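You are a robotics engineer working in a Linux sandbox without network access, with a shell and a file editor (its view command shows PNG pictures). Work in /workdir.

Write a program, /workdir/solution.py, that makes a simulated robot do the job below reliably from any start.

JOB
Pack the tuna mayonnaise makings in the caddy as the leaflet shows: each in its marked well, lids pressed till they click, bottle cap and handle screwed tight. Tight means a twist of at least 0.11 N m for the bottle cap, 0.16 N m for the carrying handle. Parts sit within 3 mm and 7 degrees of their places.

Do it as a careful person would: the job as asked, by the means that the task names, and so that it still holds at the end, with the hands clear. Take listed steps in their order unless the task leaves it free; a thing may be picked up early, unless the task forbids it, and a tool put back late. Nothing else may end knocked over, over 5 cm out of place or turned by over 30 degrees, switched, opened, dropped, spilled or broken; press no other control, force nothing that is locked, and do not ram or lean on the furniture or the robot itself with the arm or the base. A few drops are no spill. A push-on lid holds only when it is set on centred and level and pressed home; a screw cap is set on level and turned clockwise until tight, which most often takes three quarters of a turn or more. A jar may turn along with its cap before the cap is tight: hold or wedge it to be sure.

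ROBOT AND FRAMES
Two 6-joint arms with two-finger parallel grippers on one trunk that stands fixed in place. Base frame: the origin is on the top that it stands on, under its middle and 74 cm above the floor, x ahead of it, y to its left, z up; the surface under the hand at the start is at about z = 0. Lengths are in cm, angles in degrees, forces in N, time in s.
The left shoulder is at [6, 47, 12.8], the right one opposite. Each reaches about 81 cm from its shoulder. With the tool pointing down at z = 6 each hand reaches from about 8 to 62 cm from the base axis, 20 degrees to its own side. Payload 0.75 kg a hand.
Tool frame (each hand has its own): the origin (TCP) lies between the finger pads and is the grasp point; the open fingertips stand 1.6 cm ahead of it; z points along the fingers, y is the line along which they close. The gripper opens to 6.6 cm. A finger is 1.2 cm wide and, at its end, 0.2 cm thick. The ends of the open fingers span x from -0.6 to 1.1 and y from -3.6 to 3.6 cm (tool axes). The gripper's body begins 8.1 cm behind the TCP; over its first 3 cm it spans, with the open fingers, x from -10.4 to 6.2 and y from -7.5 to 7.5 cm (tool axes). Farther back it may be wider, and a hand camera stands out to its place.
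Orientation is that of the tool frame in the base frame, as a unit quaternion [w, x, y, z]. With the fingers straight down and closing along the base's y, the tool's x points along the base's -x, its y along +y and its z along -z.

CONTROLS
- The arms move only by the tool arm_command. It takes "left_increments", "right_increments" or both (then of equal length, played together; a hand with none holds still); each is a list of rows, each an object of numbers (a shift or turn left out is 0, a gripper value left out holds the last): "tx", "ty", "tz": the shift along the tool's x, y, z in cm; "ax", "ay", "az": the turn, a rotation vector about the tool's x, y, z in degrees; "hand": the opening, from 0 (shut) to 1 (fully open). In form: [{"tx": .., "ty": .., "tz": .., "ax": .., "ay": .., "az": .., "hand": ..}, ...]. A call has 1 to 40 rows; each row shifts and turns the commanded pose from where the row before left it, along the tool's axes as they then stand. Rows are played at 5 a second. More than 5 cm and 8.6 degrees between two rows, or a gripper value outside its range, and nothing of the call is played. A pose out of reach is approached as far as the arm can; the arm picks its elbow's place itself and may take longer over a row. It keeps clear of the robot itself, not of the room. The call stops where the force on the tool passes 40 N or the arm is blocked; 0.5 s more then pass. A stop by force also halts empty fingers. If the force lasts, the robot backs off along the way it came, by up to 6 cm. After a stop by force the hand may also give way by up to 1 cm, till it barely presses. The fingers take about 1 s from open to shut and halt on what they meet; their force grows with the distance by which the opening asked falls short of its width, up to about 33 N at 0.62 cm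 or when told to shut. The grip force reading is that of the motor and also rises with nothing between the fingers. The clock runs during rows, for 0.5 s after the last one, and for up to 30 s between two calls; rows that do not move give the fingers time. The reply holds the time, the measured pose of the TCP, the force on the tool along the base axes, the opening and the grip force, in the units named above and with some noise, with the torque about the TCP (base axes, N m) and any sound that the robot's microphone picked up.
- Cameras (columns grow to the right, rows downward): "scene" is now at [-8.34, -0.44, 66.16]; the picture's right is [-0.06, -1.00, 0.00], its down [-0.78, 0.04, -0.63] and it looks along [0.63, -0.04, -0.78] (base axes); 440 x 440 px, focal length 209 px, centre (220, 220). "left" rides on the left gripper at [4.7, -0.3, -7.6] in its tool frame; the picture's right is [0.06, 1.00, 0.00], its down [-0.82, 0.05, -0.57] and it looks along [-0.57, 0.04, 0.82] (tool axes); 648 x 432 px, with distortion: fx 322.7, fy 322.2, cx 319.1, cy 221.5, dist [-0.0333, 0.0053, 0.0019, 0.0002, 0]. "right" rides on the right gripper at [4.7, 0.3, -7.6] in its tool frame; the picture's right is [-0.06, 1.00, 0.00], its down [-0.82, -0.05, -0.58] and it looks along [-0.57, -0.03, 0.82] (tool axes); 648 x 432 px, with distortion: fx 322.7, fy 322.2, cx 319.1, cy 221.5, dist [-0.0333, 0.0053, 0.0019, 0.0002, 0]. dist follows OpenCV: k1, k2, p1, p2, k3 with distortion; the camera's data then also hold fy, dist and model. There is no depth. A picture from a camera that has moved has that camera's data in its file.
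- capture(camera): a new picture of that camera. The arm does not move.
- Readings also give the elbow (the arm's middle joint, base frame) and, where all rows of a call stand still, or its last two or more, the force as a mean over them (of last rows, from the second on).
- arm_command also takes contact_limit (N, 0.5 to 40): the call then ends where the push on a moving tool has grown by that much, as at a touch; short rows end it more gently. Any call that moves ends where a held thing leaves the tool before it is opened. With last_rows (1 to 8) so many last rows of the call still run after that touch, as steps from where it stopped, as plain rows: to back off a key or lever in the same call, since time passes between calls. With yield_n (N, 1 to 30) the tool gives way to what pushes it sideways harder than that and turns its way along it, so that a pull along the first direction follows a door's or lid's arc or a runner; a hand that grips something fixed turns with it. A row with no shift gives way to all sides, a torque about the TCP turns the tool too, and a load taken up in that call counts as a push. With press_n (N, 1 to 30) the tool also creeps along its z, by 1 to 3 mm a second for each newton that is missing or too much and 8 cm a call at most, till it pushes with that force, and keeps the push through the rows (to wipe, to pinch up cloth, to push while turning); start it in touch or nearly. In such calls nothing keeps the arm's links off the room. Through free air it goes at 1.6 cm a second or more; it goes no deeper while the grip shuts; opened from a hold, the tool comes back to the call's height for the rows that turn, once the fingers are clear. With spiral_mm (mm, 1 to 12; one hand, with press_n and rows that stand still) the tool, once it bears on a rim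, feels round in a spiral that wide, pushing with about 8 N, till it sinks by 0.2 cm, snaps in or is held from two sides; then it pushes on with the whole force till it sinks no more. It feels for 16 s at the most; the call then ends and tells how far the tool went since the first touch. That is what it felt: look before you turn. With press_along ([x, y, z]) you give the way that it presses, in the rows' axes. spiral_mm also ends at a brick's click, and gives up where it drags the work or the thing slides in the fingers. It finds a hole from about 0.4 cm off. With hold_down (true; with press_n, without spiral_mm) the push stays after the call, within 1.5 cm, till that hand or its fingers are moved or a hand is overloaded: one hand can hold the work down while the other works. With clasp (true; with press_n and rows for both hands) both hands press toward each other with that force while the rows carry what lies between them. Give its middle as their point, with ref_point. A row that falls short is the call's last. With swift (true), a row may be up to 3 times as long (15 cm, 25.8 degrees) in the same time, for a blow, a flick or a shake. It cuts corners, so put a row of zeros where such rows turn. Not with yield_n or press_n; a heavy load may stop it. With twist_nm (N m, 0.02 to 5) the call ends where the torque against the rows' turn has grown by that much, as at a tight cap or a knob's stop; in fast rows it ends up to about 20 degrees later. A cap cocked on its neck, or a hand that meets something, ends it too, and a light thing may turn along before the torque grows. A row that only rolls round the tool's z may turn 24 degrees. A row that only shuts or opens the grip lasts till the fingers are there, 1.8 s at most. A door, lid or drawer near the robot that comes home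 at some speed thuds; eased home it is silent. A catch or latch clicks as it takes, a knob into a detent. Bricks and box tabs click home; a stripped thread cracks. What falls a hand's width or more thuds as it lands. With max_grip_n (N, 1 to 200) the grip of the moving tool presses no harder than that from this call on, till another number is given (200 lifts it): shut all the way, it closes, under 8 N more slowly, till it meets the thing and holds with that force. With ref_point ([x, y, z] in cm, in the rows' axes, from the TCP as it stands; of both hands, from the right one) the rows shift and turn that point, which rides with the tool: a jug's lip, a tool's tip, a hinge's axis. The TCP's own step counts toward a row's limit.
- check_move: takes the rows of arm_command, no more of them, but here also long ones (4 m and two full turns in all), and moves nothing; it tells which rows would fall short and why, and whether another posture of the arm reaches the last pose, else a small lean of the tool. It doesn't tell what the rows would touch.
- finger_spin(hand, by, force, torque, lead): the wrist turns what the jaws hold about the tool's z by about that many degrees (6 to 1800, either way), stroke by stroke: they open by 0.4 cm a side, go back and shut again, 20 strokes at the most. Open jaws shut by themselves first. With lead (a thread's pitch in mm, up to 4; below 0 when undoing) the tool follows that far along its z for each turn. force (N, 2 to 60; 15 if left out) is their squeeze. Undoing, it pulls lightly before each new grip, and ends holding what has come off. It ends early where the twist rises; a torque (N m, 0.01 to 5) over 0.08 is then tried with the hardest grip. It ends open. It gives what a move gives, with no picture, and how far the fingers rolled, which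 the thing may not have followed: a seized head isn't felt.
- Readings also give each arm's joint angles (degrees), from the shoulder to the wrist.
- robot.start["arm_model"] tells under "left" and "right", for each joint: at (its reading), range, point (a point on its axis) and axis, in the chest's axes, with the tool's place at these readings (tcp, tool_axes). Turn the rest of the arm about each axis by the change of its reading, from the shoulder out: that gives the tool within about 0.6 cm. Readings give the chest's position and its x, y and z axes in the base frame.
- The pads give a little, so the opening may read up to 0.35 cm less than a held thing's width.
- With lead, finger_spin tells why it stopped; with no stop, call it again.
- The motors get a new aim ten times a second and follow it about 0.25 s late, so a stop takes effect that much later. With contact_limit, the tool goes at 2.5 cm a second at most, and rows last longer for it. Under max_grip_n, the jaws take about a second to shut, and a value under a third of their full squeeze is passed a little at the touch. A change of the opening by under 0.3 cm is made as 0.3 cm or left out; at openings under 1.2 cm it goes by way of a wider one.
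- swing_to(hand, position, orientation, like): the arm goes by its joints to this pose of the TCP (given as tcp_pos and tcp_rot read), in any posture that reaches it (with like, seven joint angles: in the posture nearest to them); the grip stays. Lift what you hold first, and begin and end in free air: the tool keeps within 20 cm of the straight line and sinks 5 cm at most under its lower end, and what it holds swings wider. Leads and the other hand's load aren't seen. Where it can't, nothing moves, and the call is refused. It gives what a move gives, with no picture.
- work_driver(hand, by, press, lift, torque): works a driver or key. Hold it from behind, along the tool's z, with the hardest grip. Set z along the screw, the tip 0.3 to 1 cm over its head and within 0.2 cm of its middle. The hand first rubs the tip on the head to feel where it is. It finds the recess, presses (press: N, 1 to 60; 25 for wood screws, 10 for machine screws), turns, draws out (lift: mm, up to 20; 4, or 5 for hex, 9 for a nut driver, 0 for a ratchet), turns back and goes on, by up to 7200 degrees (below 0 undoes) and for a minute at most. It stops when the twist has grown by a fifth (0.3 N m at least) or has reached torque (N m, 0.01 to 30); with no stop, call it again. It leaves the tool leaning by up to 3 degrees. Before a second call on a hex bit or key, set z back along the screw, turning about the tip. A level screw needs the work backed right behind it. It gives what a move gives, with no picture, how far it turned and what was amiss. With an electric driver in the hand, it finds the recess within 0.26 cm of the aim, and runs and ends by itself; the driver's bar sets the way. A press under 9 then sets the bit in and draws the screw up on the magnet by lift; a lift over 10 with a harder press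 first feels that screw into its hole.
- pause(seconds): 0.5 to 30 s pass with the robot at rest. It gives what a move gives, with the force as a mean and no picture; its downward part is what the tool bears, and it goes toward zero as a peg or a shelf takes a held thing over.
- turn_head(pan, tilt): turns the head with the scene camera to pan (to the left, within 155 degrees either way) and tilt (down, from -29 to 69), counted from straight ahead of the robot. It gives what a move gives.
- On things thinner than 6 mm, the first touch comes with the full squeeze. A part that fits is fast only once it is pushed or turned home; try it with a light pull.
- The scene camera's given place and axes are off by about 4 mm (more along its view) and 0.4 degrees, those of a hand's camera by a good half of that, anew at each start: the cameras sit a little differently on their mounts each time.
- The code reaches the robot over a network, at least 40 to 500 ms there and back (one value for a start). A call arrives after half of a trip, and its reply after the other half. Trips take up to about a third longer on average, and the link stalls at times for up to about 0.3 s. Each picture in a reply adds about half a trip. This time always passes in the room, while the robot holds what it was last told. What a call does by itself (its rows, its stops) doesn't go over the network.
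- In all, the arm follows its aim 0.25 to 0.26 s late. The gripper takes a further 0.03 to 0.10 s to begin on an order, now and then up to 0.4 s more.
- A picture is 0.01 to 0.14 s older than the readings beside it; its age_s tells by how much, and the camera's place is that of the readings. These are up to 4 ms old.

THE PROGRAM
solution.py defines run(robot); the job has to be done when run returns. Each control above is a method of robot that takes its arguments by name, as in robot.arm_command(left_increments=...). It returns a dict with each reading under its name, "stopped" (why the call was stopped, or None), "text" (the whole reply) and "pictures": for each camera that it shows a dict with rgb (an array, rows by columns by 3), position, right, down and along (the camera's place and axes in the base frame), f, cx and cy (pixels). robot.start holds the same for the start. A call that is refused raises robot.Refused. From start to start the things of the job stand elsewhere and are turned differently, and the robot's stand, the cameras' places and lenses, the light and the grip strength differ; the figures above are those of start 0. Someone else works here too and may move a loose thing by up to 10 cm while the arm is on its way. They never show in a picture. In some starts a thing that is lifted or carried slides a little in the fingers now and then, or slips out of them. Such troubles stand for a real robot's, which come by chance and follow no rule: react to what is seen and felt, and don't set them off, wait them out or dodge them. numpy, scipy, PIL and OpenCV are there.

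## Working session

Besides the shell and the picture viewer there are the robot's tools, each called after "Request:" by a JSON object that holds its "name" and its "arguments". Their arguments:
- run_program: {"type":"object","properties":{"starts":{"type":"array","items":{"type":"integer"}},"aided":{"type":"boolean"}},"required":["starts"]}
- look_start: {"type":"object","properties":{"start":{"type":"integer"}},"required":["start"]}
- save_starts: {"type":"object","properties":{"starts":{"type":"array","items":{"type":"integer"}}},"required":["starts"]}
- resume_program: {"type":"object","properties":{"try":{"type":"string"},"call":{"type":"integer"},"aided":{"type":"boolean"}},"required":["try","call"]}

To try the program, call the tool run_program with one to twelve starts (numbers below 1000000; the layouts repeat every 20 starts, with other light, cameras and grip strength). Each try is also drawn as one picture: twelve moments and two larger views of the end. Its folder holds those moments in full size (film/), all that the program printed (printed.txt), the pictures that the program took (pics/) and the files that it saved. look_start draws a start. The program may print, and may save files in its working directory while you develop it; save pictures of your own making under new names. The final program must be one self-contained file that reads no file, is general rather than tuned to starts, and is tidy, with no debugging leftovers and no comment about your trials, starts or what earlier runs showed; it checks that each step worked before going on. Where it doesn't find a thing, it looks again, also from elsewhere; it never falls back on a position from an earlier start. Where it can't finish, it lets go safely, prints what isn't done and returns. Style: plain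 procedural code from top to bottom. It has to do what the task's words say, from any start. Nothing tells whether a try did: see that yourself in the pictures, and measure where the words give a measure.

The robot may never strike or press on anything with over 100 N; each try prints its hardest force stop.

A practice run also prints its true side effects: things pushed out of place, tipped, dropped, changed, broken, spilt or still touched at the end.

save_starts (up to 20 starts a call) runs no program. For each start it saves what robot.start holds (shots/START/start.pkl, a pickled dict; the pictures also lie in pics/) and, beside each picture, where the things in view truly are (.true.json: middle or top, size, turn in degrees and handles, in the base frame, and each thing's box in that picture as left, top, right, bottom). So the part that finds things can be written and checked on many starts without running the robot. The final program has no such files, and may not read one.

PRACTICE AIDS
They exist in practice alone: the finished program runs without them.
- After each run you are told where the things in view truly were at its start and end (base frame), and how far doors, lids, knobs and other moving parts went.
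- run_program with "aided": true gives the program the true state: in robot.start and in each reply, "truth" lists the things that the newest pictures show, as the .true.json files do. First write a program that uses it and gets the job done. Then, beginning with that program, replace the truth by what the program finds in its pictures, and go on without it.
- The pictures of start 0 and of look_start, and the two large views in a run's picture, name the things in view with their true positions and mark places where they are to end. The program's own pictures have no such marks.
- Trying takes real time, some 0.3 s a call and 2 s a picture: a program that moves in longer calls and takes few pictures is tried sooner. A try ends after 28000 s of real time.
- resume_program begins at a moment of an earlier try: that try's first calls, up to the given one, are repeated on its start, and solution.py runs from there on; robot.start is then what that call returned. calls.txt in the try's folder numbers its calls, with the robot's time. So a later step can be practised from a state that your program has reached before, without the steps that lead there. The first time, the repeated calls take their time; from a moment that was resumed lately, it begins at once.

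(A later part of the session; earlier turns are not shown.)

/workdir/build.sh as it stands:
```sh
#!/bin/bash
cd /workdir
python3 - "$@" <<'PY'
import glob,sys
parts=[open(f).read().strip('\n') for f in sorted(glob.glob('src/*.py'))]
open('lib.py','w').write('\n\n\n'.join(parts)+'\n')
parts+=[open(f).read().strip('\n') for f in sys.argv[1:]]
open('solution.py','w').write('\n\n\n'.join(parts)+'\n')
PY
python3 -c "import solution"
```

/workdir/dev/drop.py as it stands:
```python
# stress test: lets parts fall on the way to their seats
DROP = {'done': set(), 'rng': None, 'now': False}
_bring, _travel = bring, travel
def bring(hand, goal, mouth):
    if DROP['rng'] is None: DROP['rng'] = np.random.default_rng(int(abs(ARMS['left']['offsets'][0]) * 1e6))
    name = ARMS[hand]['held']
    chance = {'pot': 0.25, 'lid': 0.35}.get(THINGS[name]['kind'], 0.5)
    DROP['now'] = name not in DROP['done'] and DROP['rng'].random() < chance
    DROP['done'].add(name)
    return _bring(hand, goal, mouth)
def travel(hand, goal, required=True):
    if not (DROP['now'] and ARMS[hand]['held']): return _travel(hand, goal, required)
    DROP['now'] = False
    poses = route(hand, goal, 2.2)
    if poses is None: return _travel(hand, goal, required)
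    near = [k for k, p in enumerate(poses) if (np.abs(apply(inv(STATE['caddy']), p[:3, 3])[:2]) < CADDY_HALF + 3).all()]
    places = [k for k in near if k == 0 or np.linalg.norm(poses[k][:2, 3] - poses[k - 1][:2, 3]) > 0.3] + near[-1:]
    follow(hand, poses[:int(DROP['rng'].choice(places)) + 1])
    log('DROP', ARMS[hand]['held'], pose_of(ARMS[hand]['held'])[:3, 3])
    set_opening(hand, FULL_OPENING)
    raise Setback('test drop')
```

```bash
cd /workdir && cat src/80_fitting.py src/90_run.py dev/log.py rep.py
```

```text
# ---------------------------------------------------------------- fitting the parts
# A seat is the pose, in the caddy's frame, in which a part is to end.

def bring(hand, goal, mouth):
    """Carries the held part over its seat, whose mouth lies that far above it, and tells that seat."""
    arm = ARMS[hand]
    tool = grasp_pose(hand, arm['held'], arm['grip'], *goal)
    seat = inv(STATE['caddy']) @ tool @ arm['grip']
    park(other(hand))
    travel(hand, raised(hand, tool, mouth + 4.5))
    view = check_grip(hand)
    resight_caddy(view)
    if 'bottle' in goal[1]:
        before = THINGS['bottle']['pose']
        set_pose('bottle', fit_part('bottle', [view], pose_of('bottle'), (0.2, 0.2, 0, 0, 0, 2))['pose'], packed=True)
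        seat = shift(*(THINGS['bottle']['pose'] - before)[:3, 3]) @ seat
    return seat


def offset_from(hand, seat):
    """How far the held part is from its seat, along the base's axes."""
    return (pose_of(ARMS[hand]['held']) - STATE['caddy'] @ seat)[:3, 3]


def seating_pose(hand, seat, height):
    """The tool's pose when the held part is this high over its seat."""
    return shift(z=height) @ STATE['caddy'] @ seat @ inv(ARMS[hand]['grip'])


def lower(hand, seat, height):
    """Lowers the held part in short steps that undo its drift; tells if it gets below this height over its seat."""
    for _ in range(int((offset_from(hand, seat)[2] - height + 1.1) / 0.3)):
        miss = offset_from(hand, seat)
        if miss[2] > height:
            move(hand, shift(-miss[0], -miss[1], -0.3) @ tool_pose(hand))
    return offset_from(hand, seat)[2] < height


def insert(hand, seat, mouth, tries):
    """Feeds the held part through the mouth, lifting it again where it lands on the rim; tells if it is in."""
    arm = ARMS[hand]
    for attempt in range(tries):
        aim = shift(*(0.1 * (attempt > 1) * turn('z', 135 * attempt)[:2, 0])) @ seat
        move(hand, seating_pose(hand, aim, mouth + 0.9), 1.0)
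        check_grip(hand)
        if not fits_grip(hand, (STATE['caddy'] @ seat, (*THINGS, 'stud'))):
            raise Setback(f'the {arm["held"]} has turned in the fingers')
        settle(hand, seating_pose(hand, aim, mouth + 0.8), 0.15, arm['grip'][:3, 3])
        if lower(hand, aim, mouth - 0.45):
            return True
    return False


def inspect(hand, name, seat):
    """Looks at a part that was put on its seat; tells how far beside and above that it is, and how tilted."""
    view = photograph(hand)
    resight_caddy(view)
    place = STATE['caddy'] @ seat
    about = shift(*middle_of(THINGS[name]['kind'], place))
    askew = [about @ turn('z', way) @ shift(0.5, 0, 0.6) @ turn('y', 20) @ turn('z', -way) @ inv(about) @ place
             for way in range(0, 360, 45)]
    spread = (0.35, 0.35, 0.15, 2.0, 2.0, 5.0 * (name == 'bottle'))
    result = confirm(name, view, place, askew + [shift(z=0.6) @ place, pose_of(name)], spread, about)
    if result['share'] < 0.3:
        lose(name)
        raise Setback(f'the {name} is not where it was put')
    set_pose(name, result['pose'], THINGS[name]['packed'])
    miss = inv(place) @ result['pose']
    return np.hypot(miss[0, 3], miss[1, 3]), miss[2, 3], tilt(miss)


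def pack_in_well(name):
    """Stands a pot or the bottle in its well."""
    well = shift(*WELLS.get(name, BOTTLE_WELL), -WELL_DEPTH)
    hand = fetch(name, (STATE['caddy'] @ well, ()))
    seat = bring(hand, (STATE['caddy'] @ well, ()), WELL_DEPTH)
    if insert(hand, seat, WELL_DEPTH, 2):
        move(hand, seating_pose(hand, seat, 0.2), 0.3)
    press(hand, 3)
    if offset_from(hand, seat)[2] > 0.5:
        press(hand, 5, spiral_mm=4)
    if offset_from(hand, seat)[2] > 0.5:
        raise Setback(f'the {name} does not enter its well')
    let_go(hand)
    beside, above, lean = inspect(hand, name, seat)
    if beside > 0.5 or above > 0.4 or lean > 7:
        raise Setback(f'the {name} does not stand in its well')
    found = inv(well) @ inv(STATE['caddy']) @ pose_of(name)
    offset = np.clip(middle_of(THINGS[name]['kind'], found)[:2], -0.15, 0.15)
    set_pose(name, STATE['caddy'] @ well @ shift(*offset) @ turn('z', heading(found[:2, 0])), packed=True)


def choose_lid(goal):
    """The loose lid that is easiest to bring to this goal."""
    loose = [name for name, thing in THINGS.items() if thing['kind'] == 'lid' and not thing['packed']]
    known = [name for name in loose if pose_of(name) is not None]
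    held = [name for name in known if holder(name)]
    if held or len(known) < len(loose):
        return (held + [name for name in loose if name not in known])[0]
    return max(known, key=lambda name: comfort(carrying_plan(name, goal, pose_of(name))))


def press_lid(hand, name, heard_before):
    """Presses on the lid's middle with shut fingers, harder each time, and tells if it has clicked."""
    def clicked():
        return any('snap' in sound or 'click' in sound for sound in STATE['sounds'][heard_before:])

    top = tool_pose(hand)
    top[:3, 3] += apply(pose_of(name), (0, 0, HEIGHT['lid'] + 0.6)) - apply(top, (PAD_X, 0, TIP_Z))
    set_opening(hand, 0)
    move(hand, top, 1.0)
    settle(hand, top, 0.15)
    for force in (10, 16, 22, 27, 30):
        press(hand, force, 10)
        if clicked():
            break
    move(hand, raised(hand, top, 5), 1.0)
    return clicked()


def close_pot(pot):
    """Sets a lid on the pot and presses it home."""
    name = choose_lid((pose_of(pot) @ shift(z=LID_SEAT), (pot,)))
    hand = fetch(name, (pose_of(pot) @ shift(z=LID_SEAT), (pot,)))
    seat = bring(hand, (pose_of(pot) @ shift(z=LID_SEAT), (pot,)), 0.7)
    heard_before = len(STATE['sounds'])
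    insert(hand, seat, 0.7, 2)
    press(hand, 5)
    if offset_from(hand, seat)[2] > 0.4:
        raise Setback(f'the {name} does not slip over the {pot} pot')
    let_go(hand)
    beside, above, lean = inspect(hand, name, seat)
    if beside > 0.5 or lean > 8:
        raise Setback(f'the {name} does not lie true on the {pot} pot')
    if not press_lid(hand, name, heard_before):
        raise Setback(f'the {name} did not click on the {pot} pot')
    set_pose(name, pose_of(name), packed=True)


def set_on_thread(name, goal):
    """Sets the cap or the handle on its thread and tells which hand has it."""
    hand = fetch(name, goal)
    seat = bring(hand, goal, 0.75)
    if not insert(hand, seat, 0.75, 4):
        raise Setback(f'the {name} does not go on its thread')
    press(hand, 5)
    set_pose(name, STATE['caddy'] @ seat, packed=True)
    ARMS[hand]['held'] = None
    return hand


def return_to(name):
    """Puts open fingers round a part that sits on its thread and tells which hand that is."""
    choice = plan(name, pose_of(name), grips_of(name, (0,)))
    if not choice:
        raise Setback(f'no hand can get at the {name}')
    hand = choice['hand']
    grasp = grasp_pose(hand, name, choice['grip'], pose_of(name))
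    park(other(hand))
    set_opening(hand, FULL_OPENING)
    travel(hand, raised(hand, grasp, 3))
    move(hand, grasp, 0.5)
    settle(hand, grasp)
    return hand


def screw_tight(hand, name):
    """Turns the part clockwise in strokes and tells if it has come to hold against the twist."""
    pitch, twist = THREADS[name][2:]
    grip = grips_of(name, (0,))[0][0]
    axis = shift(*pose_of(name)[:2, 3], tool_pose(hand)[2, 3]) @ pointing_down(0)
    turned, resisted = 0.0, False
    while turned < 2400:
        squeeze(hand, 200)
        if opening(hand) < width_of(name, grip) - 0.7:
            return False
        if resisted:
            angle, stopped = roll(hand, 30, 2, pitch, twist_nm=twist)
            turned += angle
            if stopped and angle < 12:
                return True
        angle, resisted = roll(hand, 150 - SIDE[hand] * read_joints(hand)[5], 8, pitch, twist_nm=twist)
        turned += max(angle, 10.0)
        set_opening(hand, open_width(name, grip))
        roll(hand, -150 - SIDE[hand] * read_joints(hand)[5], 22)
        spin = heading((inv(axis) @ tool_pose(hand))[:2, 0])
        settle(hand, axis @ shift(z=min(pitch * turned / 360, 0.6)) @ turn('z', spin), 0.1, (0, 0, 1))
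    return False


def screw_on(name, base):
    """Sets the cap on the bottle, or the handle on the stud, and screws it tight."""
    foot = THINGS[base]['pose'] if base in THINGS else shift(*STUD)
    loose, tight = THREADS[name][:2]
    hand = return_to(name) if THINGS[name]['packed'] else set_on_thread(name, (STATE['caddy'] @ foot @ shift(z=loose), (base,)))
    holds = screw_tight(hand, name)
    set_opening(hand, FULL_OPENING)
    draw_back(hand)
    beside, above, lean = inspect(hand, name, foot @ shift(z=tight))
    if beside > 0.6 or lean > 7 or (above > 0.3 and not holds):
        set_pose(name, pose_of(name))
        raise Setback(f'the {name} has not taken on the {base}')
    if not holds:
        raise Setback(f'the {name} is not tight')
# ---------------------------------------------------------------- the job

def begin(robot):
    STATE.clear()
    STATE.update({'robot': robot, 'reading': robot.start, 'sounds': [], 'caddy in doubt': False,
                  'last chosen': [], 'shunned': []})
    for hand in SIDE:
        shoulder = np.add(robot.start['chest position'], robot.start['arm_model'][hand]['point'][1])
        ARMS[hand] = {'shoulder': shoulder, 'offsets': np.zeros(6), 'mount': np.zeros(6),
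                      'lead': np.zeros(6), 'held': None}
    kinds = {**{name: 'pot' for name in WELLS}, 'bottle': 'bottle', 'cap': 'cap',
             **{f'lid {number}': 'lid' for number in range(1, 6)}, 'handle': 'handle'}
    for name, kind in kinds.items():
        THINGS[name] = {'kind': kind, 'pose': None, 'packed': False, 'fallen': False, 'last seen': None}


def get_ready():
    """Finds the caddy, calibrates both hands on it and finds the parts."""
    for hand in SIDE:
        move(hand, parking_pose(hand))
    locate_caddy()
    calibrate()
    survey()
    for name in THINGS:
        if pose_of(name) is None:
            try:
                search(name)
            except Setback as setback:
                print(f'Setback: {setback}.')


def regroup():
    """After a setback: shuns the pose that led to it, notes what has left the fingers and lifts the hands clear."""
    STATE.update({'shunned': STATE['shunned'] + STATE['last chosen'], 'last chosen': []})
    call('pause', seconds=1.0)
    for hand, arm in ARMS.items():
        name, now = arm['held'], tool_pose(hand)
        if name and abs(opening(hand) - width_of(name, arm['grip'])) > 0.7:
            lose(name)
            arm['held'] = None
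        if now[2, 3] < 20 and not arm['held']:
            set_opening(hand, min(opening(hand) + 1.5, FULL_OPENING))
        if now[2, 3] < 20 and tilt(now) > 120:
            move(hand, raised(hand, now, 5), 1.0)
    if tilt(tool_pose('left')) <= 120:
        end_hand_over()
    if STATE['caddy in doubt']:
        refind_caddy()


def persist(step, *arguments):
    """Tries a step until it works, a few times at the most; tells if it did."""
    STATE.update({'shunned': [], 'last chosen': []})
    for attempt in range(8):
        try:
            if attempt:
                regroup()
            step(*arguments)
            return True
        except Setback as setback:
            print(f'Setback: {setback}.')
    return False


def clear_away():
    """Sets down whatever is still held and takes the hands out of the way."""
    for hand in SIDE:
        if ARMS[hand]['held']:
            set_aside(hand)
        park(hand)


def run(robot):
    begin(robot)
    steps = [('finding the caddy and the parts', get_ready)]
    steps += [(f'the {name} pot in its well', pack_in_well, name) for name in WELLS]
    steps += [(f'the lid on the {name} pot', close_pot, name) for name in ('olive', 'cucumber', 'tomato', 'mayonnaise', 'tuna')]
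    steps += [('the bottle in its well', pack_in_well, 'bottle'), ('the cap on the bottle', screw_on, 'cap', 'bottle'),
              ('the handle on its stud', screw_on, 'handle', 'stud')]
    while steps and persist(*steps[0][1:]):
        steps.pop(0)
    if 'caddy' in STATE:
        persist(clear_away)
    print('Not done: ' + ', '.join(step[0] for step in steps) + '.' if steps else 'The caddy is packed.')
import pickle, os, time, sys
np.set_printoptions(precision=2, suppress=True, linewidth=200)
DEV = {'calls': 0, 'truth': None, 'log': open('log.txt', 'w', buffering=1)}
def log(*a): print('[%d]' % DEV['calls'], *a, file=DEV['log'])
_print = print
def print(*a, **k):
    _print(*a, **k)
    if 'file' not in k: _print('[%d] >>' % DEV['calls'], *a, file=DEV['log'])
_photograph, _call = photograph, call
def call(control, **arguments):
    reply = _call(control, **arguments)
    DEV['calls'] += control != 'check_move'
    if control == 'capture': DEV['raw'] = reply['pictures'][arguments['camera']]; DEV['truth'] = reply.get('truth')
    if reply.get('stopped') and 'twist_nm' not in arguments: log('STOP', control, reply['stopped'])
    for l in reply['text'].split('\n'):
        if l.startswith('heard'): log(l)
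    return reply
def photograph(camera):
    view = _photograph(camera)
    os.makedirs('views', exist_ok=True)
    raw = dict(DEV['raw']); raw['rgb'] = cv2.imencode('.png', raw['rgb'])[1]
    pickle.dump(dict(raw=raw, camera=camera, reading={k: v for k, v in STATE['reading'].items() if k not in ('pictures', 'truth')},
                     truth=DEV['truth'], arms=ARMS, things=THINGS, tag=DEV.get('tag'),
                     state={k: v for k, v in STATE.items() if k not in ('robot', 'reading')}), open('views/%04d.pkl' % DEV['calls'], 'wb'))
    return view
def kind_of(n): return 'pot' if n.endswith(' pot') else {'pot lid':'lid','bottle cap':'cap','lemon juice bottle':'bottle','carrying handle':'handle'}.get(n)
def true_frame():
    if 'true_caddy' not in STATE:
        c = [t for t in DEV['truth'] if t['name'] == 'wooden caddy']
        if not c: return np.eye(4)
        STATE['true_caddy'] = shift(31.75, round(c[0]['centre'][1]), 4.2)
    return STATE['table'] @ shift(z=CADDY_TOP) @ inv(STATE['true_caddy'])
def tell(name, truth=None):
    truth = truth or DEV['truth']; P = pose_of(name)
    if P is None: return name + ' unknown'
    k = THINGS[name]['kind']; mine = middle_of(k, P); best = None
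    for t in truth or ():
        if kind_of(t['name']) == k and (k != 'pot' or name in t['name']):
            c = apply(true_frame(), t['centre']); d = np.linalg.norm(c - mine)
            if best is None or d < best[0]: best = (d, c, t)
    if best is None: return '%s mine %s tilt %.1f' % (name, mine, tilt(P))
    return '%s true %s t%d | err %s tilt %.1f' % (name, best[2]['centre'], best[2]['tilt'], mine - best[1], tilt(P))
def _q():
    r = STATE.get('last'); return '%d/%.2f/%.2f' % (r['agree'], r['share'], r.get('rating', 0)) if r else '-'
def _wrap(fn, after, before=None):
    orig = globals()[fn]
    def w(*a, **k):
        if before: before(*a, **k)
        r = orig(*a, **k)
        if after: after(r, *a, **k)
        return r
    globals()[fn] = w
def _tag(t): DEV['tag'] = t
def _step(step, *a):
    _tag(step.__name__); log('==', step.__name__, *a, 'cpu %.0f t %.0f' % (time.process_time(), STATE['reading']['time_s']))
    pickle.dump(dict(arms=ARMS, things=THINGS, state={k: v for k, v in STATE.items() if k not in ('robot', 'reading')}), open('state_%d.pkl' % DEV['calls'], 'wb'))
_wrap('persist', None, _step)
_wrap('calibrate', lambda r: log('cal', ARMS['left']['offsets'], ARMS['right']['offsets'], step_of(STATE['caddy'])), lambda: _tag('cal'))
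_wrap('survey', lambda r: [log('survey', tell(n, STATE['robot'].start.get('truth'))) for n in THINGS], lambda: _tag('survey'))
_wrap('identify', lambda r, name, views: log('identify', name, len(views), '%.2f' % rating(r), r and middle_of(THINGS[name]['kind'], r['pose'])))
_wrap('locate', lambda r, name, views, near: log('locate', name, len(views), '%.2f' % STATE['located'][0], r is not None and (middle_of(THINGS[name]['kind'], r), round(tilt(r)))))
_wrap('search', lambda r, name: log('found', tell(name)), lambda name: log('search', name))
_wrap('lose', None, lambda name, **k: log('LOSE', _q(), tell(name)))
_wrap('look_at', lambda r, view, name: log('look', _q(), tell(name)))
_wrap('check_grip', lambda r, hand: log('grip', _q(), tell(ARMS[hand]['held'])))
_wrap('confirm', lambda r, name, view, pose, rivals, *a: len(rivals) > 20 and log('passing', _q(), 'tilt %.0f' % tilt(r['pose'])))
_wrap('is_reversed', lambda r, view, name: log('reversed', r))
_wrap('squeeze', lambda r, hand, f: f < 100 and log('squeeze', opening(hand), STATE['reading'][hand + '_force'], STATE['reading'][hand + '_grip_force']))
_wrap('pick', None, lambda hand, name, grip: log('pick', hand, name, 'lean %.0f' % (180 - tilt(grip))))
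_wrap('close_on', lambda r, hand, name, grasp: log('closed', opening(hand), 'q', read_joints(hand)))
_wrap('resight_caddy', lambda r, view: log('caddy', _q(), step_of(inv(STATE['table'] @ shift(z=CADDY_TOP)) @ STATE['caddy'])))
_wrap('lower', lambda r, hand, seat, h: log('lower %.2f' % h, r, offset_from(hand, seat)))
_wrap('press', lambda r, hand, f, *a, **k: log('press', f, k or '', STATE['reading'][hand + '_force'], apply(inv(STATE['caddy']), tool_pose(hand)[:3, 3])))
_wrap('roll', lambda r, hand, angle, step, *a, **k: k and log('roll %.0f' % r[0], r[1], STATE['reading'][hand + '_moment'], apply(inv(STATE['caddy']), tool_pose(hand)[:3, 3])))
_wrap('inspect', lambda r, hand, name, seat: log('inspect', _q(), tell(name), 'beside %.2f above %.2f lean %.1f' % r))
for _f in ('put_down', 'hand_over', 'set_aside', 'refind_caddy', 'regroup', 'return_to', 'end_hand_over'): _wrap(_f, None, lambda *a, _f=_f: log('--', _f, *a[:1]))
"""short report of runs: rep.py 025"""
import sys,glob,re
for d in sorted(glob.glob(f'runs/{sys.argv[1]}_start*'),key=lambda d:int(d.split('start')[1])):
    L=open(d+'/log.txt').read().split('\n')
    print('#',d,L[-2][:100], [l for l in L if '== ' in l][-1][-18:])
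    for l in L:
        if re.search(r'Setback|LOSE|Not |heard: (?!snap)|STOP(?!.*it sank)|search|Error',l): print('  ',l[:170])
    print('   spirals',sum('spiral' in l for l in L))
```

```bash
cd /workdir && ./build.sh dev/log.py dev/drop.py && tail -25 solution.py | head -5; ls runs | tail -3; df -h /workdir | tail -1
```

```text
_wrap('inspect', lambda r, hand, name, seat: log('inspect', _q(), tell(name), 'beside %.2f above %.2f lean %.1f' % r))
for _f in ('put_down', 'hand_over', 'set_aside', 'refind_caddy', 'regroup', 'return_to', 'end_hand_over'): _wrap(_f, None, lambda *a, _f=_f: log('--', _f, *a[:1]))


# stress test: lets parts fall on the way to their seats
036_start112
036_start115
036_start116
/dev/vda        252G  7.3G   74G   9% /
```

Request:
{"name": "run_program", "arguments": {"starts": [120,121,122,123,124,125], "aided": true}}

```text
start 120: the program crashed; ended at 573 s after 300 calls; force stops 0; side effects: none; picture: runs/037_start120/film.png
truly, at the start (base frame, cm): red tomato pot middle [32.0, 16.0, 3.6], turned -90.0 degrees; yellow tuna pot middle [30.6, -39.3, 3.6], turned -165.0 degrees; green cucumber pot middle [35.1, 32.9, 3.6], turned 34.0 degrees; purple olive pot middle [29.5, -24.5, 3.6], turned 103.0 degrees; blue mayonnaise pot middle [40.0, 16.0, 3.6], turned -90.0 degrees; lemon juice bottle middle [58.0, 31.2, 2.1], turned -55.0 degrees; pot lid middle [40.0, -22.0, 1.8], turned -90.0 degrees; pot lid middle [41.9, -37.6, 1.8], turned 66.0 degrees; pot lid middle [44.3, 26.6, 1.8], turned 176.0 degrees; pot lid middle [48.2, 11.1, 1.8], turned -132.0 degrees; pot lid middle [42.2, -29.2, 1.8], turned -180.0 degrees; bottle cap middle [46.7, -17.8, 2.1], turned 120.0 degrees; carrying handle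 middle [47.8, -8.0, 2.3], turned -60.0 degrees; wooden caddy middle [31.7, -3.0, 3.4], turned -90.0 degrees; makings board middle [36.0, -3.0, 1.4], turned -90.0 degrees; caddy leaflet middle [63.0, -3.0, 13.3], turned -90.0 degrees
truly, at the end (base frame, cm): red tomato pot middle [27.4, 5.5, 4.8], turned -78.0 degrees; yellow tuna pot middle [27.5, -3.1, 4.8], turned -125.0 degrees; green cucumber pot middle [27.5, -11.5, 4.8], turned -6.0 degrees; purple olive pot middle [37.7, 5.5, 4.8], turned 123.0 degrees; blue mayonnaise pot middle [37.6, -2.9, 4.8], turned -110.0 degrees; lemon juice bottle middle [58.0, 31.2, 2.1], turned -55.0 degrees; pot lid middle [40.0, -22.0, 1.8], turned -90.0 degrees; pot lid middle [30.7, -20.0, 1.8], turned 83.0 degrees; pot lid middle [44.3, 26.6, 1.8], turned 176.0 degrees; pot lid middle [37.7, 5.5, 7.0], turned -153.0 degrees; pot lid middle [42.2, -29.2, 1.8], turned -180.0 degrees; bottle cap middle [46.7, -17.8, 2.1], turned 120.0 degrees; carrying handle middle [47.8, -8.0, 2.2], turned -60.0 degrees; wooden caddy middle [31.8, -3.0, 3.4], turned -90.0 degrees; makings board middle [36.0, -3.0, 1.4], turned -90.0 degrees; caddy leaflet middle [63.0, -3.0, 13.3], turned -90.0 degrees
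Setback: test drop.
Setback: test drop.
Traceback (most recent call last):
  File "solution.py", line 1919, in run
    while steps and persist(*steps[0][1:]):
                    ~~~~~~~^^^^^^^^^^^^^^^
  File "solution.py", line 1974, in w
    r = orig(*a, **k)
  File "solution.py", line 1897, in persist
    step(*arguments)
    ~~~~^^^^^^^^^^^^
  File "solution.py", line 1757, in close_pot
    hand = fetch(name, (pose_of(pot) @ shift(z=LID_SEAT), (pot,)))
  File "solution.py", line 1621, in fetch
    search(name)
    ~~~~~~^^^^^^
  File "solution.py", line 1974, in w
    r = orig(*a, **k)
  File "solution.py", line 1365, in search
    pose = None if near is None else search_near(name, near)
                                     ~~~~~~~~~~~^^^^^^^^^^^^
  File "solution.py", line 1343, in search_near
    return locate(name, views, near) if views else None
           ~~~~~~^^^^^^^^^^^^^^^^^^^
  File "solution.py", line 1974, in w
    r = orig(*a, **k)
  File "solution.py", line 1202, in locate
    resting = identify(name, views)
  File "solution.py", line 1974, in w
    r = orig(*a, **k)
  File "solution.py", line 1116, in identify
    poses = guesses(view, name, pixel)
  File "solution.py", line 1060, in guesses
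    for pose, mark in resting_poses(name):
                      ~~~~~~~~~~~~~^^^^^^
  File "solution.py", line 1025, in resting_poses
    return poses + [(upturned(kind), (0, 0, 0))] * (kind == 'lid' and THINGS[name]['fallen'])
                   ~~~~~~~~~~~~~~~~~~~~~~~~~~~~~~^~~~~~~~~~~~~~~~~~~~~~~~~~~~~~~~~~~~~~~~~~~~
TypeError: can't multiply sequence by non-int of type 'numpy.bool'

start 121: the program crashed; ended at 844 s after 417 calls; force stops 0; side effects: none; picture: runs/037_start121/film.png
truly, at the start (base frame, cm): red tomato pot middle [35.8, 34.0, 3.6], turned 33.0 degrees; yellow tuna pot middle [23.6, -21.8, 3.6], turned -69.0 degrees; green cucumber pot middle [49.4, 34.0, 3.6], turned -107.0 degrees; purple olive pot middle [29.8, -37.2, 3.6], turned -177.0 degrees; blue mayonnaise pot middle [38.4, 14.5, 3.6], turned -161.0 degrees; lemon juice bottle middle [54.2, 26.6, 4.3], turned 103.0 degrees; pot lid middle [48.8, -32.1, 1.8], turned 156.0 degrees; pot lid middle [38.8, -38.3, 1.8], turned 8.0 degrees; pot lid middle [42.2, 25.5, 1.8], turned -153.0 degrees; pot lid middle [47.9, 11.1, 1.8], turned 8.0 degrees; pot lid middle [36.4, -29.9, 1.8], turned -93.0 degrees; bottle cap middle [32.4, -21.4, 2.1], turned -26.0 degrees; carrying handle middle [47.4, 1.7, 2.4], turned -106.0 degrees; wooden caddy middle [31.7, -3.0, 3.4], turned -90.0 degrees; makings board middle [36.0, -3.0, 1.4], turned -90.0 degrees; caddy leaflet middle [63.0, -3.0, 13.3], turned -90.0 degrees
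truly, at the end (base frame, cm): red tomato pot middle [27.6, 5.4, 4.8], turned -8.0 degrees; yellow tuna pot middle [27.6, -3.0, 4.8], turned -73.0 degrees; green cucumber pot middle [27.6, -11.5, 4.8], turned 178.0 degrees; purple olive pot middle [37.7, 5.4, 4.8], turned -3.0 degrees; blue mayonnaise pot middle [37.7, -3.0, 4.8], turned -178.0 degrees; lemon juice bottle middle [54.2, 26.6, 4.3], turned 103.0 degrees; pot lid middle [37.7, -3.0, 7.0], turned -174.0 degrees; pot lid middle [27.9, -3.4, 7.4], turned 58.0 degrees; pot lid middle [37.7, 5.4, 7.0], turned -174.0 degrees; pot lid middle [27.6, 5.4, 7.0], turned 27.0 degrees; pot lid middle [27.6, -11.5, 7.0], turned -63.0 degrees; bottle cap middle [32.4, -21.4, 2.1], turned -26.0 degrees; carrying handle middle [47.4, 1.7, 2.4], turned -106.0 degrees; wooden caddy middle [31.8, -3.0, 3.4], turned -90.0 degrees; makings board middle [36.0, -3.0, 1.4], turned -90.0 degrees; caddy leaflet middle [63.0, -3.0, 13.3], turned -90.0 degrees
Setback: test drop.
Setback: the left hand was stopped in row 4 (left hand): the held thing left the tool; the commanded pose is now the measured one.
Setback: test drop.
Traceback (most recent call last):
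  File "solution.py", line 1919, in run
    while steps and persist(*steps[0][1:]):
                    ~~~~~~~^^^^^^^^^^^^^^^
  File "solution.py", line 1974, in w
    r = orig(*a, **k)
  File "solution.py", line 1897, in persist
    step(*arguments)
    ~~~~^^^^^^^^^^^^
  File "solution.py", line 1757, in close_pot
    hand = fetch(name, (pose_of(pot) @ shift(z=LID_SEAT), (pot,)))
  File "solution.py", line 1621, in fetch
    search(name)
    ~~~~~~^^^^^^
  File "solution.py", line 1974, in w
    r = orig(*a, **k)
  File "solution.py", line 1365, in search
    pose = None if near is None else search_near(name, near)
                                     ~~~~~~~~~~~^^^^^^^^^^^^
  File "solution.py", line 1343, in search_near
    return locate(name, views, near) if views else None
           ~~~~~~^^^^^^^^^^^^^^^^^^^
  File "solution.py", line 1974, in w
    r = orig(*a, **k)
  File "solution.py", line 1202, in locate
    resting = identify(name, views)
  File "solution.py", line 1974, in w
    r = orig(*a, **k)
  File "solution.py", line 1116, in identify
    poses = guesses(view, name, pixel)
  File "solution.py", line 1060, in guesses
    for pose, mark in resting_poses(name):
                      ~~~~~~~~~~~~~^^^^^^
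  File "solution.py", line 1025, in resting_poses
    return poses + [(upturned(kind), (0, 0, 0))] * (kind == 'lid' and THINGS[name]['fallen'])
                   ~~~~~~~~~~~~~~~~~~~~~~~~~~~~~~^~~~~~~~~~~~~~~~~~~~~~~~~~~~~~~~~~~~~~~~~~~~
TypeError: can't multiply sequence by non-int of type 'numpy.bool'

start 122: the program crashed; ended at 775 s after 392 calls; force stops 0; side effects: none; picture: runs/037_start122/film.png
truly, at the start (base frame, cm): red tomato pot middle [32.4, 14.6, 3.6], turned 8.0 degrees; yellow tuna pot middle [45.4, -25.6, 3.6], turned -40.0 degrees; green cucumber pot middle [38.7, 33.4, 3.6], turned -77.0 degrees; purple olive pot middle [48.3, -38.3, 3.6], turned 129.0 degrees; blue mayonnaise pot middle [46.9, 13.0, 3.6], turned 162.0 degrees; lemon juice bottle middle [46.3, 28.5, 5.5], turned 168.0 degrees; pot lid middle [22.5, -33.9, 1.8], turned -95.0 degrees; pot lid middle [34.6, -30.6, 1.8], turned -161.0 degrees; pot lid middle [34.4, 22.7, 1.8], turned -179.0 degrees; pot lid middle [46.7, 1.5, 1.8], turned 127.0 degrees; pot lid middle [22.1, -20.9, 1.8], turned 115.0 degrees; bottle cap middle [30.8, -38.3, 2.1], turned -138.0 degrees; carrying handle middle [47.8, 20.3, 2.4], turned -92.0 degrees; wooden caddy middle [31.7, -3.0, 3.4], turned -90.0 degrees; makings board middle [36.0, -3.0, 1.4], turned -90.0 degrees; caddy leaflet middle [63.0, -3.0, 13.3], turned -90.0 degrees
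truly, at the end (base frame, cm): red tomato pot middle [27.5, 5.4, 4.8], turned -1.0 degrees; yellow tuna pot middle [27.6, -2.9, 4.8], turned -10.0 degrees; green cucumber pot middle [27.5, -11.5, 4.8], turned 94.0 degrees; purple olive pot middle [37.8, 5.5, 4.8], turned 179.0 degrees; blue mayonnaise pot middle [37.8, -3.0, 4.8], turned 142.0 degrees; lemon juice bottle middle [46.3, 28.5, 5.5], turned 168.0 degrees; pot lid middle [37.8, -3.0, 7.0], turned -85.0 degrees; pot lid middle [27.5, -11.5, 7.0], turned -131.0 degrees; pot lid middle [37.8, 5.5, 7.0], turned 163.0 degrees; pot lid middle [27.6, -2.9, 7.1], turned 106.0 degrees; pot lid middle [27.5, 5.4, 7.0], turned 127.0 degrees; bottle cap middle [30.8, -38.3, 2.1], turned -138.0 degrees; carrying handle middle [47.9, 20.3, 2.4], turned -92.0 degrees; wooden caddy middle [31.8, -3.0, 3.4], turned -90.0 degrees; makings board middle [36.0, -3.0, 1.4], turned -90.0 degrees; caddy leaflet middle [63.0, -3.0, 13.3], turned -90.0 degrees
Setback: the cucumber is not where it was.
Setback: test drop.
Setback: test drop.
Traceback (most recent call last):
  File "solution.py", line 1919, in run
    while steps and persist(*steps[0][1:]):
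                    ~~~~~~~^^^^^^^^^^^^^^^
  File "solution.py", line 1974, in w
    r = orig(*a, **k)
  File "solution.py", line 1897, in persist
    step(*arguments)
    ~~~~^^^^^^^^^^^^
  File "solution.py", line 1757, in close_pot
    hand = fetch(name, (pose_of(pot) @ shift(z=LID_SEAT), (pot,)))
  File "solution.py", line 1621, in fetch
    search(name)
    ~~~~~~^^^^^^
  File "solution.py", line 1974, in w
    r = orig(*a, **k)
  File "solution.py", line 1365, in search
    pose = None if near is None else search_near(name, near)
                                     ~~~~~~~~~~~^^^^^^^^^^^^
  File "solution.py", line 1343, in search_near
    return locate(name, views, near) if views else None
           ~~~~~~^^^^^^^^^^^^^^^^^^^
  File "solution.py", line 1974, in w
    r = orig(*a, **k)
  File "solution.py", line 1202, in locate
    resting = identify(name, views)
  File "solution.py", line 1974, in w
    r = orig(*a, **k)
  File "solution.py", line 1116, in identify
    poses = guesses(view, name, pixel)
  File "solution.py", line 1060, in guesses
    for pose, mark in resting_poses(name):
                      ~~~~~~~~~~~~~^^^^^^
  File "solution.py", line 1025, in resting_poses
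    return poses + [(upturned(kind), (0, 0, 0))] * (kind == 'lid' and THINGS[name]['fallen'])
                   ~~~~~~~~~~~~~~~~~~~~~~~~~~~~~~^~~~~~~~~~~~~~~~~~~~~~~~~~~~~~~~~~~~~~~~~~~~
TypeError: can't multiply sequence by non-int of type 'numpy.bool'

start 123: the program crashed; ended at 540 s after 295 calls; force stops 0; side effects: none; picture: runs/037_start123/film.png
truly, at the start (base frame, cm): red tomato pot middle [32.0, 16.0, 3.6], turned -90.0 degrees; yellow tuna pot middle [28.0, -21.3, 3.6], turned 0.0 degrees; green cucumber pot middle [37.5, 33.7, 3.6], turned 63.0 degrees; purple olive pot middle [32.5, -39.5, 3.6], turned -148.0 degrees; blue mayonnaise pot middle [48.9, 31.2, 3.6], turned -92.0 degrees; lemon juice bottle middle [46.7, 3.6, 5.5], turned -61.0 degrees; pot lid middle [40.0, -22.0, 1.8], turned -90.0 degrees; pot lid middle [42.3, -37.4, 1.8], turned -113.0 degrees; pot lid middle [34.9, 23.7, 1.8], turned 159.0 degrees; pot lid middle [53.3, 23.0, 1.2], turned 99.0 degrees; pot lid middle [33.7, -30.8, 1.8], turned 1.0 degrees; bottle cap middle [49.0, -39.7, 2.1], turned -178.0 degrees; carrying handle middle [46.0, -8.8, 2.5], turned 9.0 degrees; wooden caddy middle [31.8, -3.0, 3.4], turned -90.0 degrees; makings board middle [36.0, -3.0, 1.4], turned -90.0 degrees; caddy leaflet middle [62.6, -5.8, 13.3], turned -91.0 degrees
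truly, at the end (base frame, cm): red tomato pot middle [27.5, 5.4, 4.8], turned -99.0 degrees; yellow tuna pot middle [27.6, -2.9, 4.8], turned 12.0 degrees; green cucumber pot middle [27.5, -11.6, 4.8], turned 23.0 degrees; purple olive pot middle [37.6, 5.4, 4.8], turned -108.0 degrees; blue mayonnaise pot middle [37.7, -3.1, 4.8], turned -170.0 degrees; lemon juice bottle middle [47.1, 3.8, 5.5], turned -66.0 degrees; pot lid middle [40.0, -22.0, 1.8], turned -90.0 degrees; pot lid middle [42.3, -37.4, 1.8], turned -113.0 degrees; pot lid middle [37.0, 12.0, 3.4], turned 161.0 degrees; pot lid middle [53.3, 23.0, 1.2], turned 99.0 degrees; pot lid middle [33.7, -30.8, 1.8], turned 1.0 degrees; carrying handle middle [46.0, -8.8, 2.5], turned 8.0 degrees; wooden caddy middle [31.8, -3.0, 3.4], turned -90.0 degrees; makings board middle [36.0, -3.0, 1.4], turned -90.0 degrees; caddy leaflet middle [62.6, -5.8, 13.3], turned -91.0 degrees; small orange t-shirt middle [17.2, 71.8, 3.2], its own corners (two of the hem, then the upper outer ends) [[25.1, 72.3, 0.1], [17.9, 71.5, 0.1], [12.2, 81.7, 0.1], [22.6, 64.1, 0.1]], the middle of its top edge [8.8, 74.1, 0.5], 20% lying open
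Setback: test drop.
Setback: test drop.
Setback: test drop.
Traceback (most recent call last):
  File "solution.py", line 1919, in run
    while steps and persist(*steps[0][1:]):
                    ~~~~~~~^^^^^^^^^^^^^^^
  File "solution.py", line 1974, in w
    r = orig(*a, **k)
  File "solution.py", line 1897, in persist
    step(*arguments)
    ~~~~^^^^^^^^^^^^
  File "solution.py", line 1757, in close_pot
    hand = fetch(name, (pose_of(pot) @ shift(z=LID_SEAT), (pot,)))
  File "solution.py", line 1621, in fetch
    search(name)
    ~~~~~~^^^^^^
  File "solution.py", line 1974, in w
    r = orig(*a, **k)
  File "solution.py", line 1365, in search
    pose = None if near is None else search_near(name, near)
                                     ~~~~~~~~~~~^^^^^^^^^^^^
  File "solution.py", line 1343, in search_near
    return locate(name, views, near) if views else None
           ~~~~~~^^^^^^^^^^^^^^^^^^^
  File "solution.py", line 1974, in w
    r = orig(*a, **k)
  File "solution.py", line 1202, in locate
    resting = identify(name, views)
  File "solution.py", line 1974, in w
    r = orig(*a, **k)
  File "solution.py", line 1116, in identify
    poses = guesses(view, name, pixel)
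  File "solution.py", line 1060, in guesses
    for pose, mark in resting_poses(name):
                      ~~~~~~~~~~~~~^^^^^^
  File "solution.py", line 1025, in resting_poses
    return poses + [(upturned(kind), (0, 0, 0))] * (kind == 'lid' and THINGS[name]['fallen'])
                   ~~~~~~~~~~~~~~~~~~~~~~~~~~~~~~^~~~~~~~~~~~~~~~~~~~~~~~~~~~~~~~~~~~~~~~~~~~
TypeError: can't multiply sequence by non-int of type 'numpy.bool'

start 124: the program ran to its end; ended at 1000 s after 540 calls; force stops 0; side effects: none; picture: runs/037_start124/film.png
truly, at the start (base frame, cm): red tomato pot middle [28.2, 17.8, 3.6], turned 96.0 degrees; yellow tuna pot middle [26.2, -23.8, 3.6], turned 162.0 degrees; green cucumber pot middle [31.7, 31.4, 3.6], turned 141.0 degrees; purple olive pot middle [26.6, -33.7, 3.6], turned -5.0 degrees; blue mayonnaise pot middle [35.5, 18.0, 3.6], turned -170.0 degrees; lemon juice bottle middle [46.9, 28.9, 5.5], turned 71.0 degrees; pot lid middle [39.9, -39.9, 1.8], turned 122.0 degrees; pot lid middle [49.5, -34.7, 1.8], turned -110.0 degrees; pot lid middle [40.0, 25.0, 1.8], turned -90.0 degrees; pot lid middle [56.0, 24.6, 0.6], turned 104.0 degrees; pot lid middle [48.7, -20.6, 1.8], turned -77.0 degrees; bottle cap middle [37.8, -24.3, 2.1], turned -174.0 degrees; carrying handle middle [46.4, -0.4, 2.5], turned 112.0 degrees; wooden caddy middle [31.7, -3.0, 3.4], turned -90.0 degrees; makings board middle [36.0, -3.0, 1.4], turned -90.0 degrees; caddy leaflet middle [63.0, -3.0, 13.3], turned -90.0 degrees
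truly, at the end (base frame, cm): red tomato pot middle [27.8, 5.2, 4.8], turned 92.0 degrees; yellow tuna pot middle [27.7, -3.3, 4.8], turned 172.0 degrees; green cucumber pot middle [27.7, -11.8, 4.8], turned 101.0 degrees; purple olive pot middle [37.9, 5.2, 4.8], turned -106.0 degrees; blue mayonnaise pot middle [38.0, -3.3, 4.8], turned 169.0 degrees; lemon juice bottle middle [37.9, -11.8, 6.7], turned -3.0 degrees; pot lid middle [27.7, -11.8, 7.0], turned 172.0 degrees; pot lid middle [38.0, -3.3, 7.0], turned -81.0 degrees; pot lid middle [37.9, 5.2, 7.0], turned -18.0 degrees; pot lid middle [27.7, -3.3, 7.0], turned -81.0 degrees; pot lid middle [27.8, 5.2, 7.0], turned -33.0 degrees; bottle cap middle [37.9, -11.8, 10.5], turned -165.0 degrees; carrying handle middle [32.8, -7.6, 10.9], turned 66.0 degrees; small orange t-shirt middle [17.2, 71.8, 3.2], its own corners (two of the hem, then the upper outer ends) [[25.1, 72.3, 0.1], [17.9, 71.5, 0.1], [12.3, 81.7, 0.1], [22.7, 64.1, 0.1]], the middle of its top edge [8.8, 74.1, 0.5], 20% lying open; wooden caddy middle [32.0, -3.3, 3.4], turned -90.0 degrees
The caddy is packed.

start 125: the program crashed; ended at 788 s after 361 calls; force stops 0; side effects: none; picture: runs/037_start125/film.png
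truly, at the start (base frame, cm): red tomato pot middle [29.7, 17.1, 3.6], turned -33.0 degrees; yellow tuna pot middle [22.8, -25.5, 3.6], turned 25.0 degrees; green cucumber pot middle [31.3, 29.9, 3.6], turned -15.0 degrees; purple olive pot middle [27.7, -33.5, 3.6], turned 47.0 degrees; blue mayonnaise pot middle [46.8, -10.2, 3.6], turned 122.0 degrees; lemon juice bottle middle [47.5, 20.0, 5.5], turned -90.0 degrees; pot lid middle [50.5, -33.8, 1.8], turned -174.0 degrees; pot lid middle [40.0, -27.0, 1.8], turned 114.0 degrees; pot lid middle [40.0, 20.0, 1.8], turned -90.0 degrees; pot lid middle [55.2, 20.2, 0.6], turned -42.0 degrees; pot lid middle [30.6, -44.4, 1.8], turned -52.0 degrees; bottle cap middle [49.5, -20.2, 2.1], turned -41.0 degrees; carrying handle middle [46.5, 4.5, 2.5], turned -78.0 degrees; wooden caddy middle [31.8, -8.0, 3.4], turned -90.0 degrees; makings board middle [36.0, -8.0, 1.4], turned -90.0 degrees; caddy leaflet middle [63.0, -8.0, 13.3], turned -90.0 degrees
truly, at the end (base frame, cm): red tomato pot middle [27.5, 0.5, 4.8], turned -52.0 degrees; yellow tuna pot middle [27.4, -8.0, 4.8], turned 44.0 degrees; green cucumber pot middle [27.6, -16.6, 4.8], turned -32.0 degrees; purple olive pot middle [37.6, 0.4, 4.8], turned 145.0 degrees; blue mayonnaise pot middle [37.7, -8.1, 4.8], turned 132.0 degrees; lemon juice bottle middle [47.5, 20.0, 5.5], turned -90.0 degrees; pot lid middle [40.1, -25.9, 1.8], turned -129.0 degrees; pot lid middle [37.6, 0.4, 7.0], turned 136.0 degrees; pot lid middle [40.0, 20.0, 1.8], turned -90.0 degrees; pot lid middle [55.2, 20.2, 0.6], turned -42.0 degrees; pot lid middle [30.6, -44.4, 1.8], turned -52.0 degrees; bottle cap middle [49.5, -20.2, 2.1], turned -41.0 degrees; carrying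 handle middle [46.0, 4.4, 2.5], turned -156.0 degrees; wooden caddy middle [31.8, -8.0, 3.4], turned -90.0 degrees; makings board middle [36.0, -8.0, 1.4], turned -90.0 degrees; caddy leaflet middle [63.0, -8.0, 13.3], turned -90.0 degrees
Setback: test drop.
Setback: the cucumber is not where it was.
Setback: test drop.
Setback: the right hand was stopped in row 16 (right hand): the held thing left the tool; the commanded pose is now the measured one.
Traceback (most recent call last):
  File "solution.py", line 1919, in run
    while steps and persist(*steps[0][1:]):
                    ~~~~~~~^^^^^^^^^^^^^^^
  File "solution.py", line 1974, in w
    r = orig(*a, **k)
  File "solution.py", line 1897, in persist
    step(*arguments)
    ~~~~^^^^^^^^^^^^
  File "solution.py", line 1757, in close_pot
    hand = fetch(name, (pose_of(pot) @ shift(z=LID_SEAT), (pot,)))
  File "solution.py", line 1621, in fetch
    search(name)
    ~~~~~~^^^^^^
  File "solution.py", line 1974, in w
    r = orig(*a, **k)
  File "solution.py", line 1365, in search
    pose = None if near is None else search_near(name, near)
                                     ~~~~~~~~~~~^^^^^^^^^^^^
  File "solution.py", line 1343, in search_near
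    return locate(name, views, near) if views else None
           ~~~~~~^^^^^^^^^^^^^^^^^^^
  File "solution.py", line 1974, in w
    r = orig(*a, **k)
  File "solution.py", line 1202, in locate
    resting = identify(name, views)
  File "solution.py", line 1974, in w
    r = orig(*a, **k)
  File "solution.py", line 1116, in identify
    poses = guesses(view, name, pixel)
  File "solution.py", line 1060, in guesses
    for pose, mark in resting_poses(name):
                      ~~~~~~~~~~~~~^^^^^^
  File "solution.py", line 1025, in resting_poses
    return poses + [(upturned(kind), (0, 0, 0))] * (kind == 'lid' and THINGS[name]['fallen'])
                   ~~~~~~~~~~~~~~~~~~~~~~~~~~~~~~^~~~~~~~~~~~~~~~~~~~~~~~~~~~~~~~~~~~~~~~~~~~
TypeError: can't multiply sequence by non-int of type 'numpy.bool'
```

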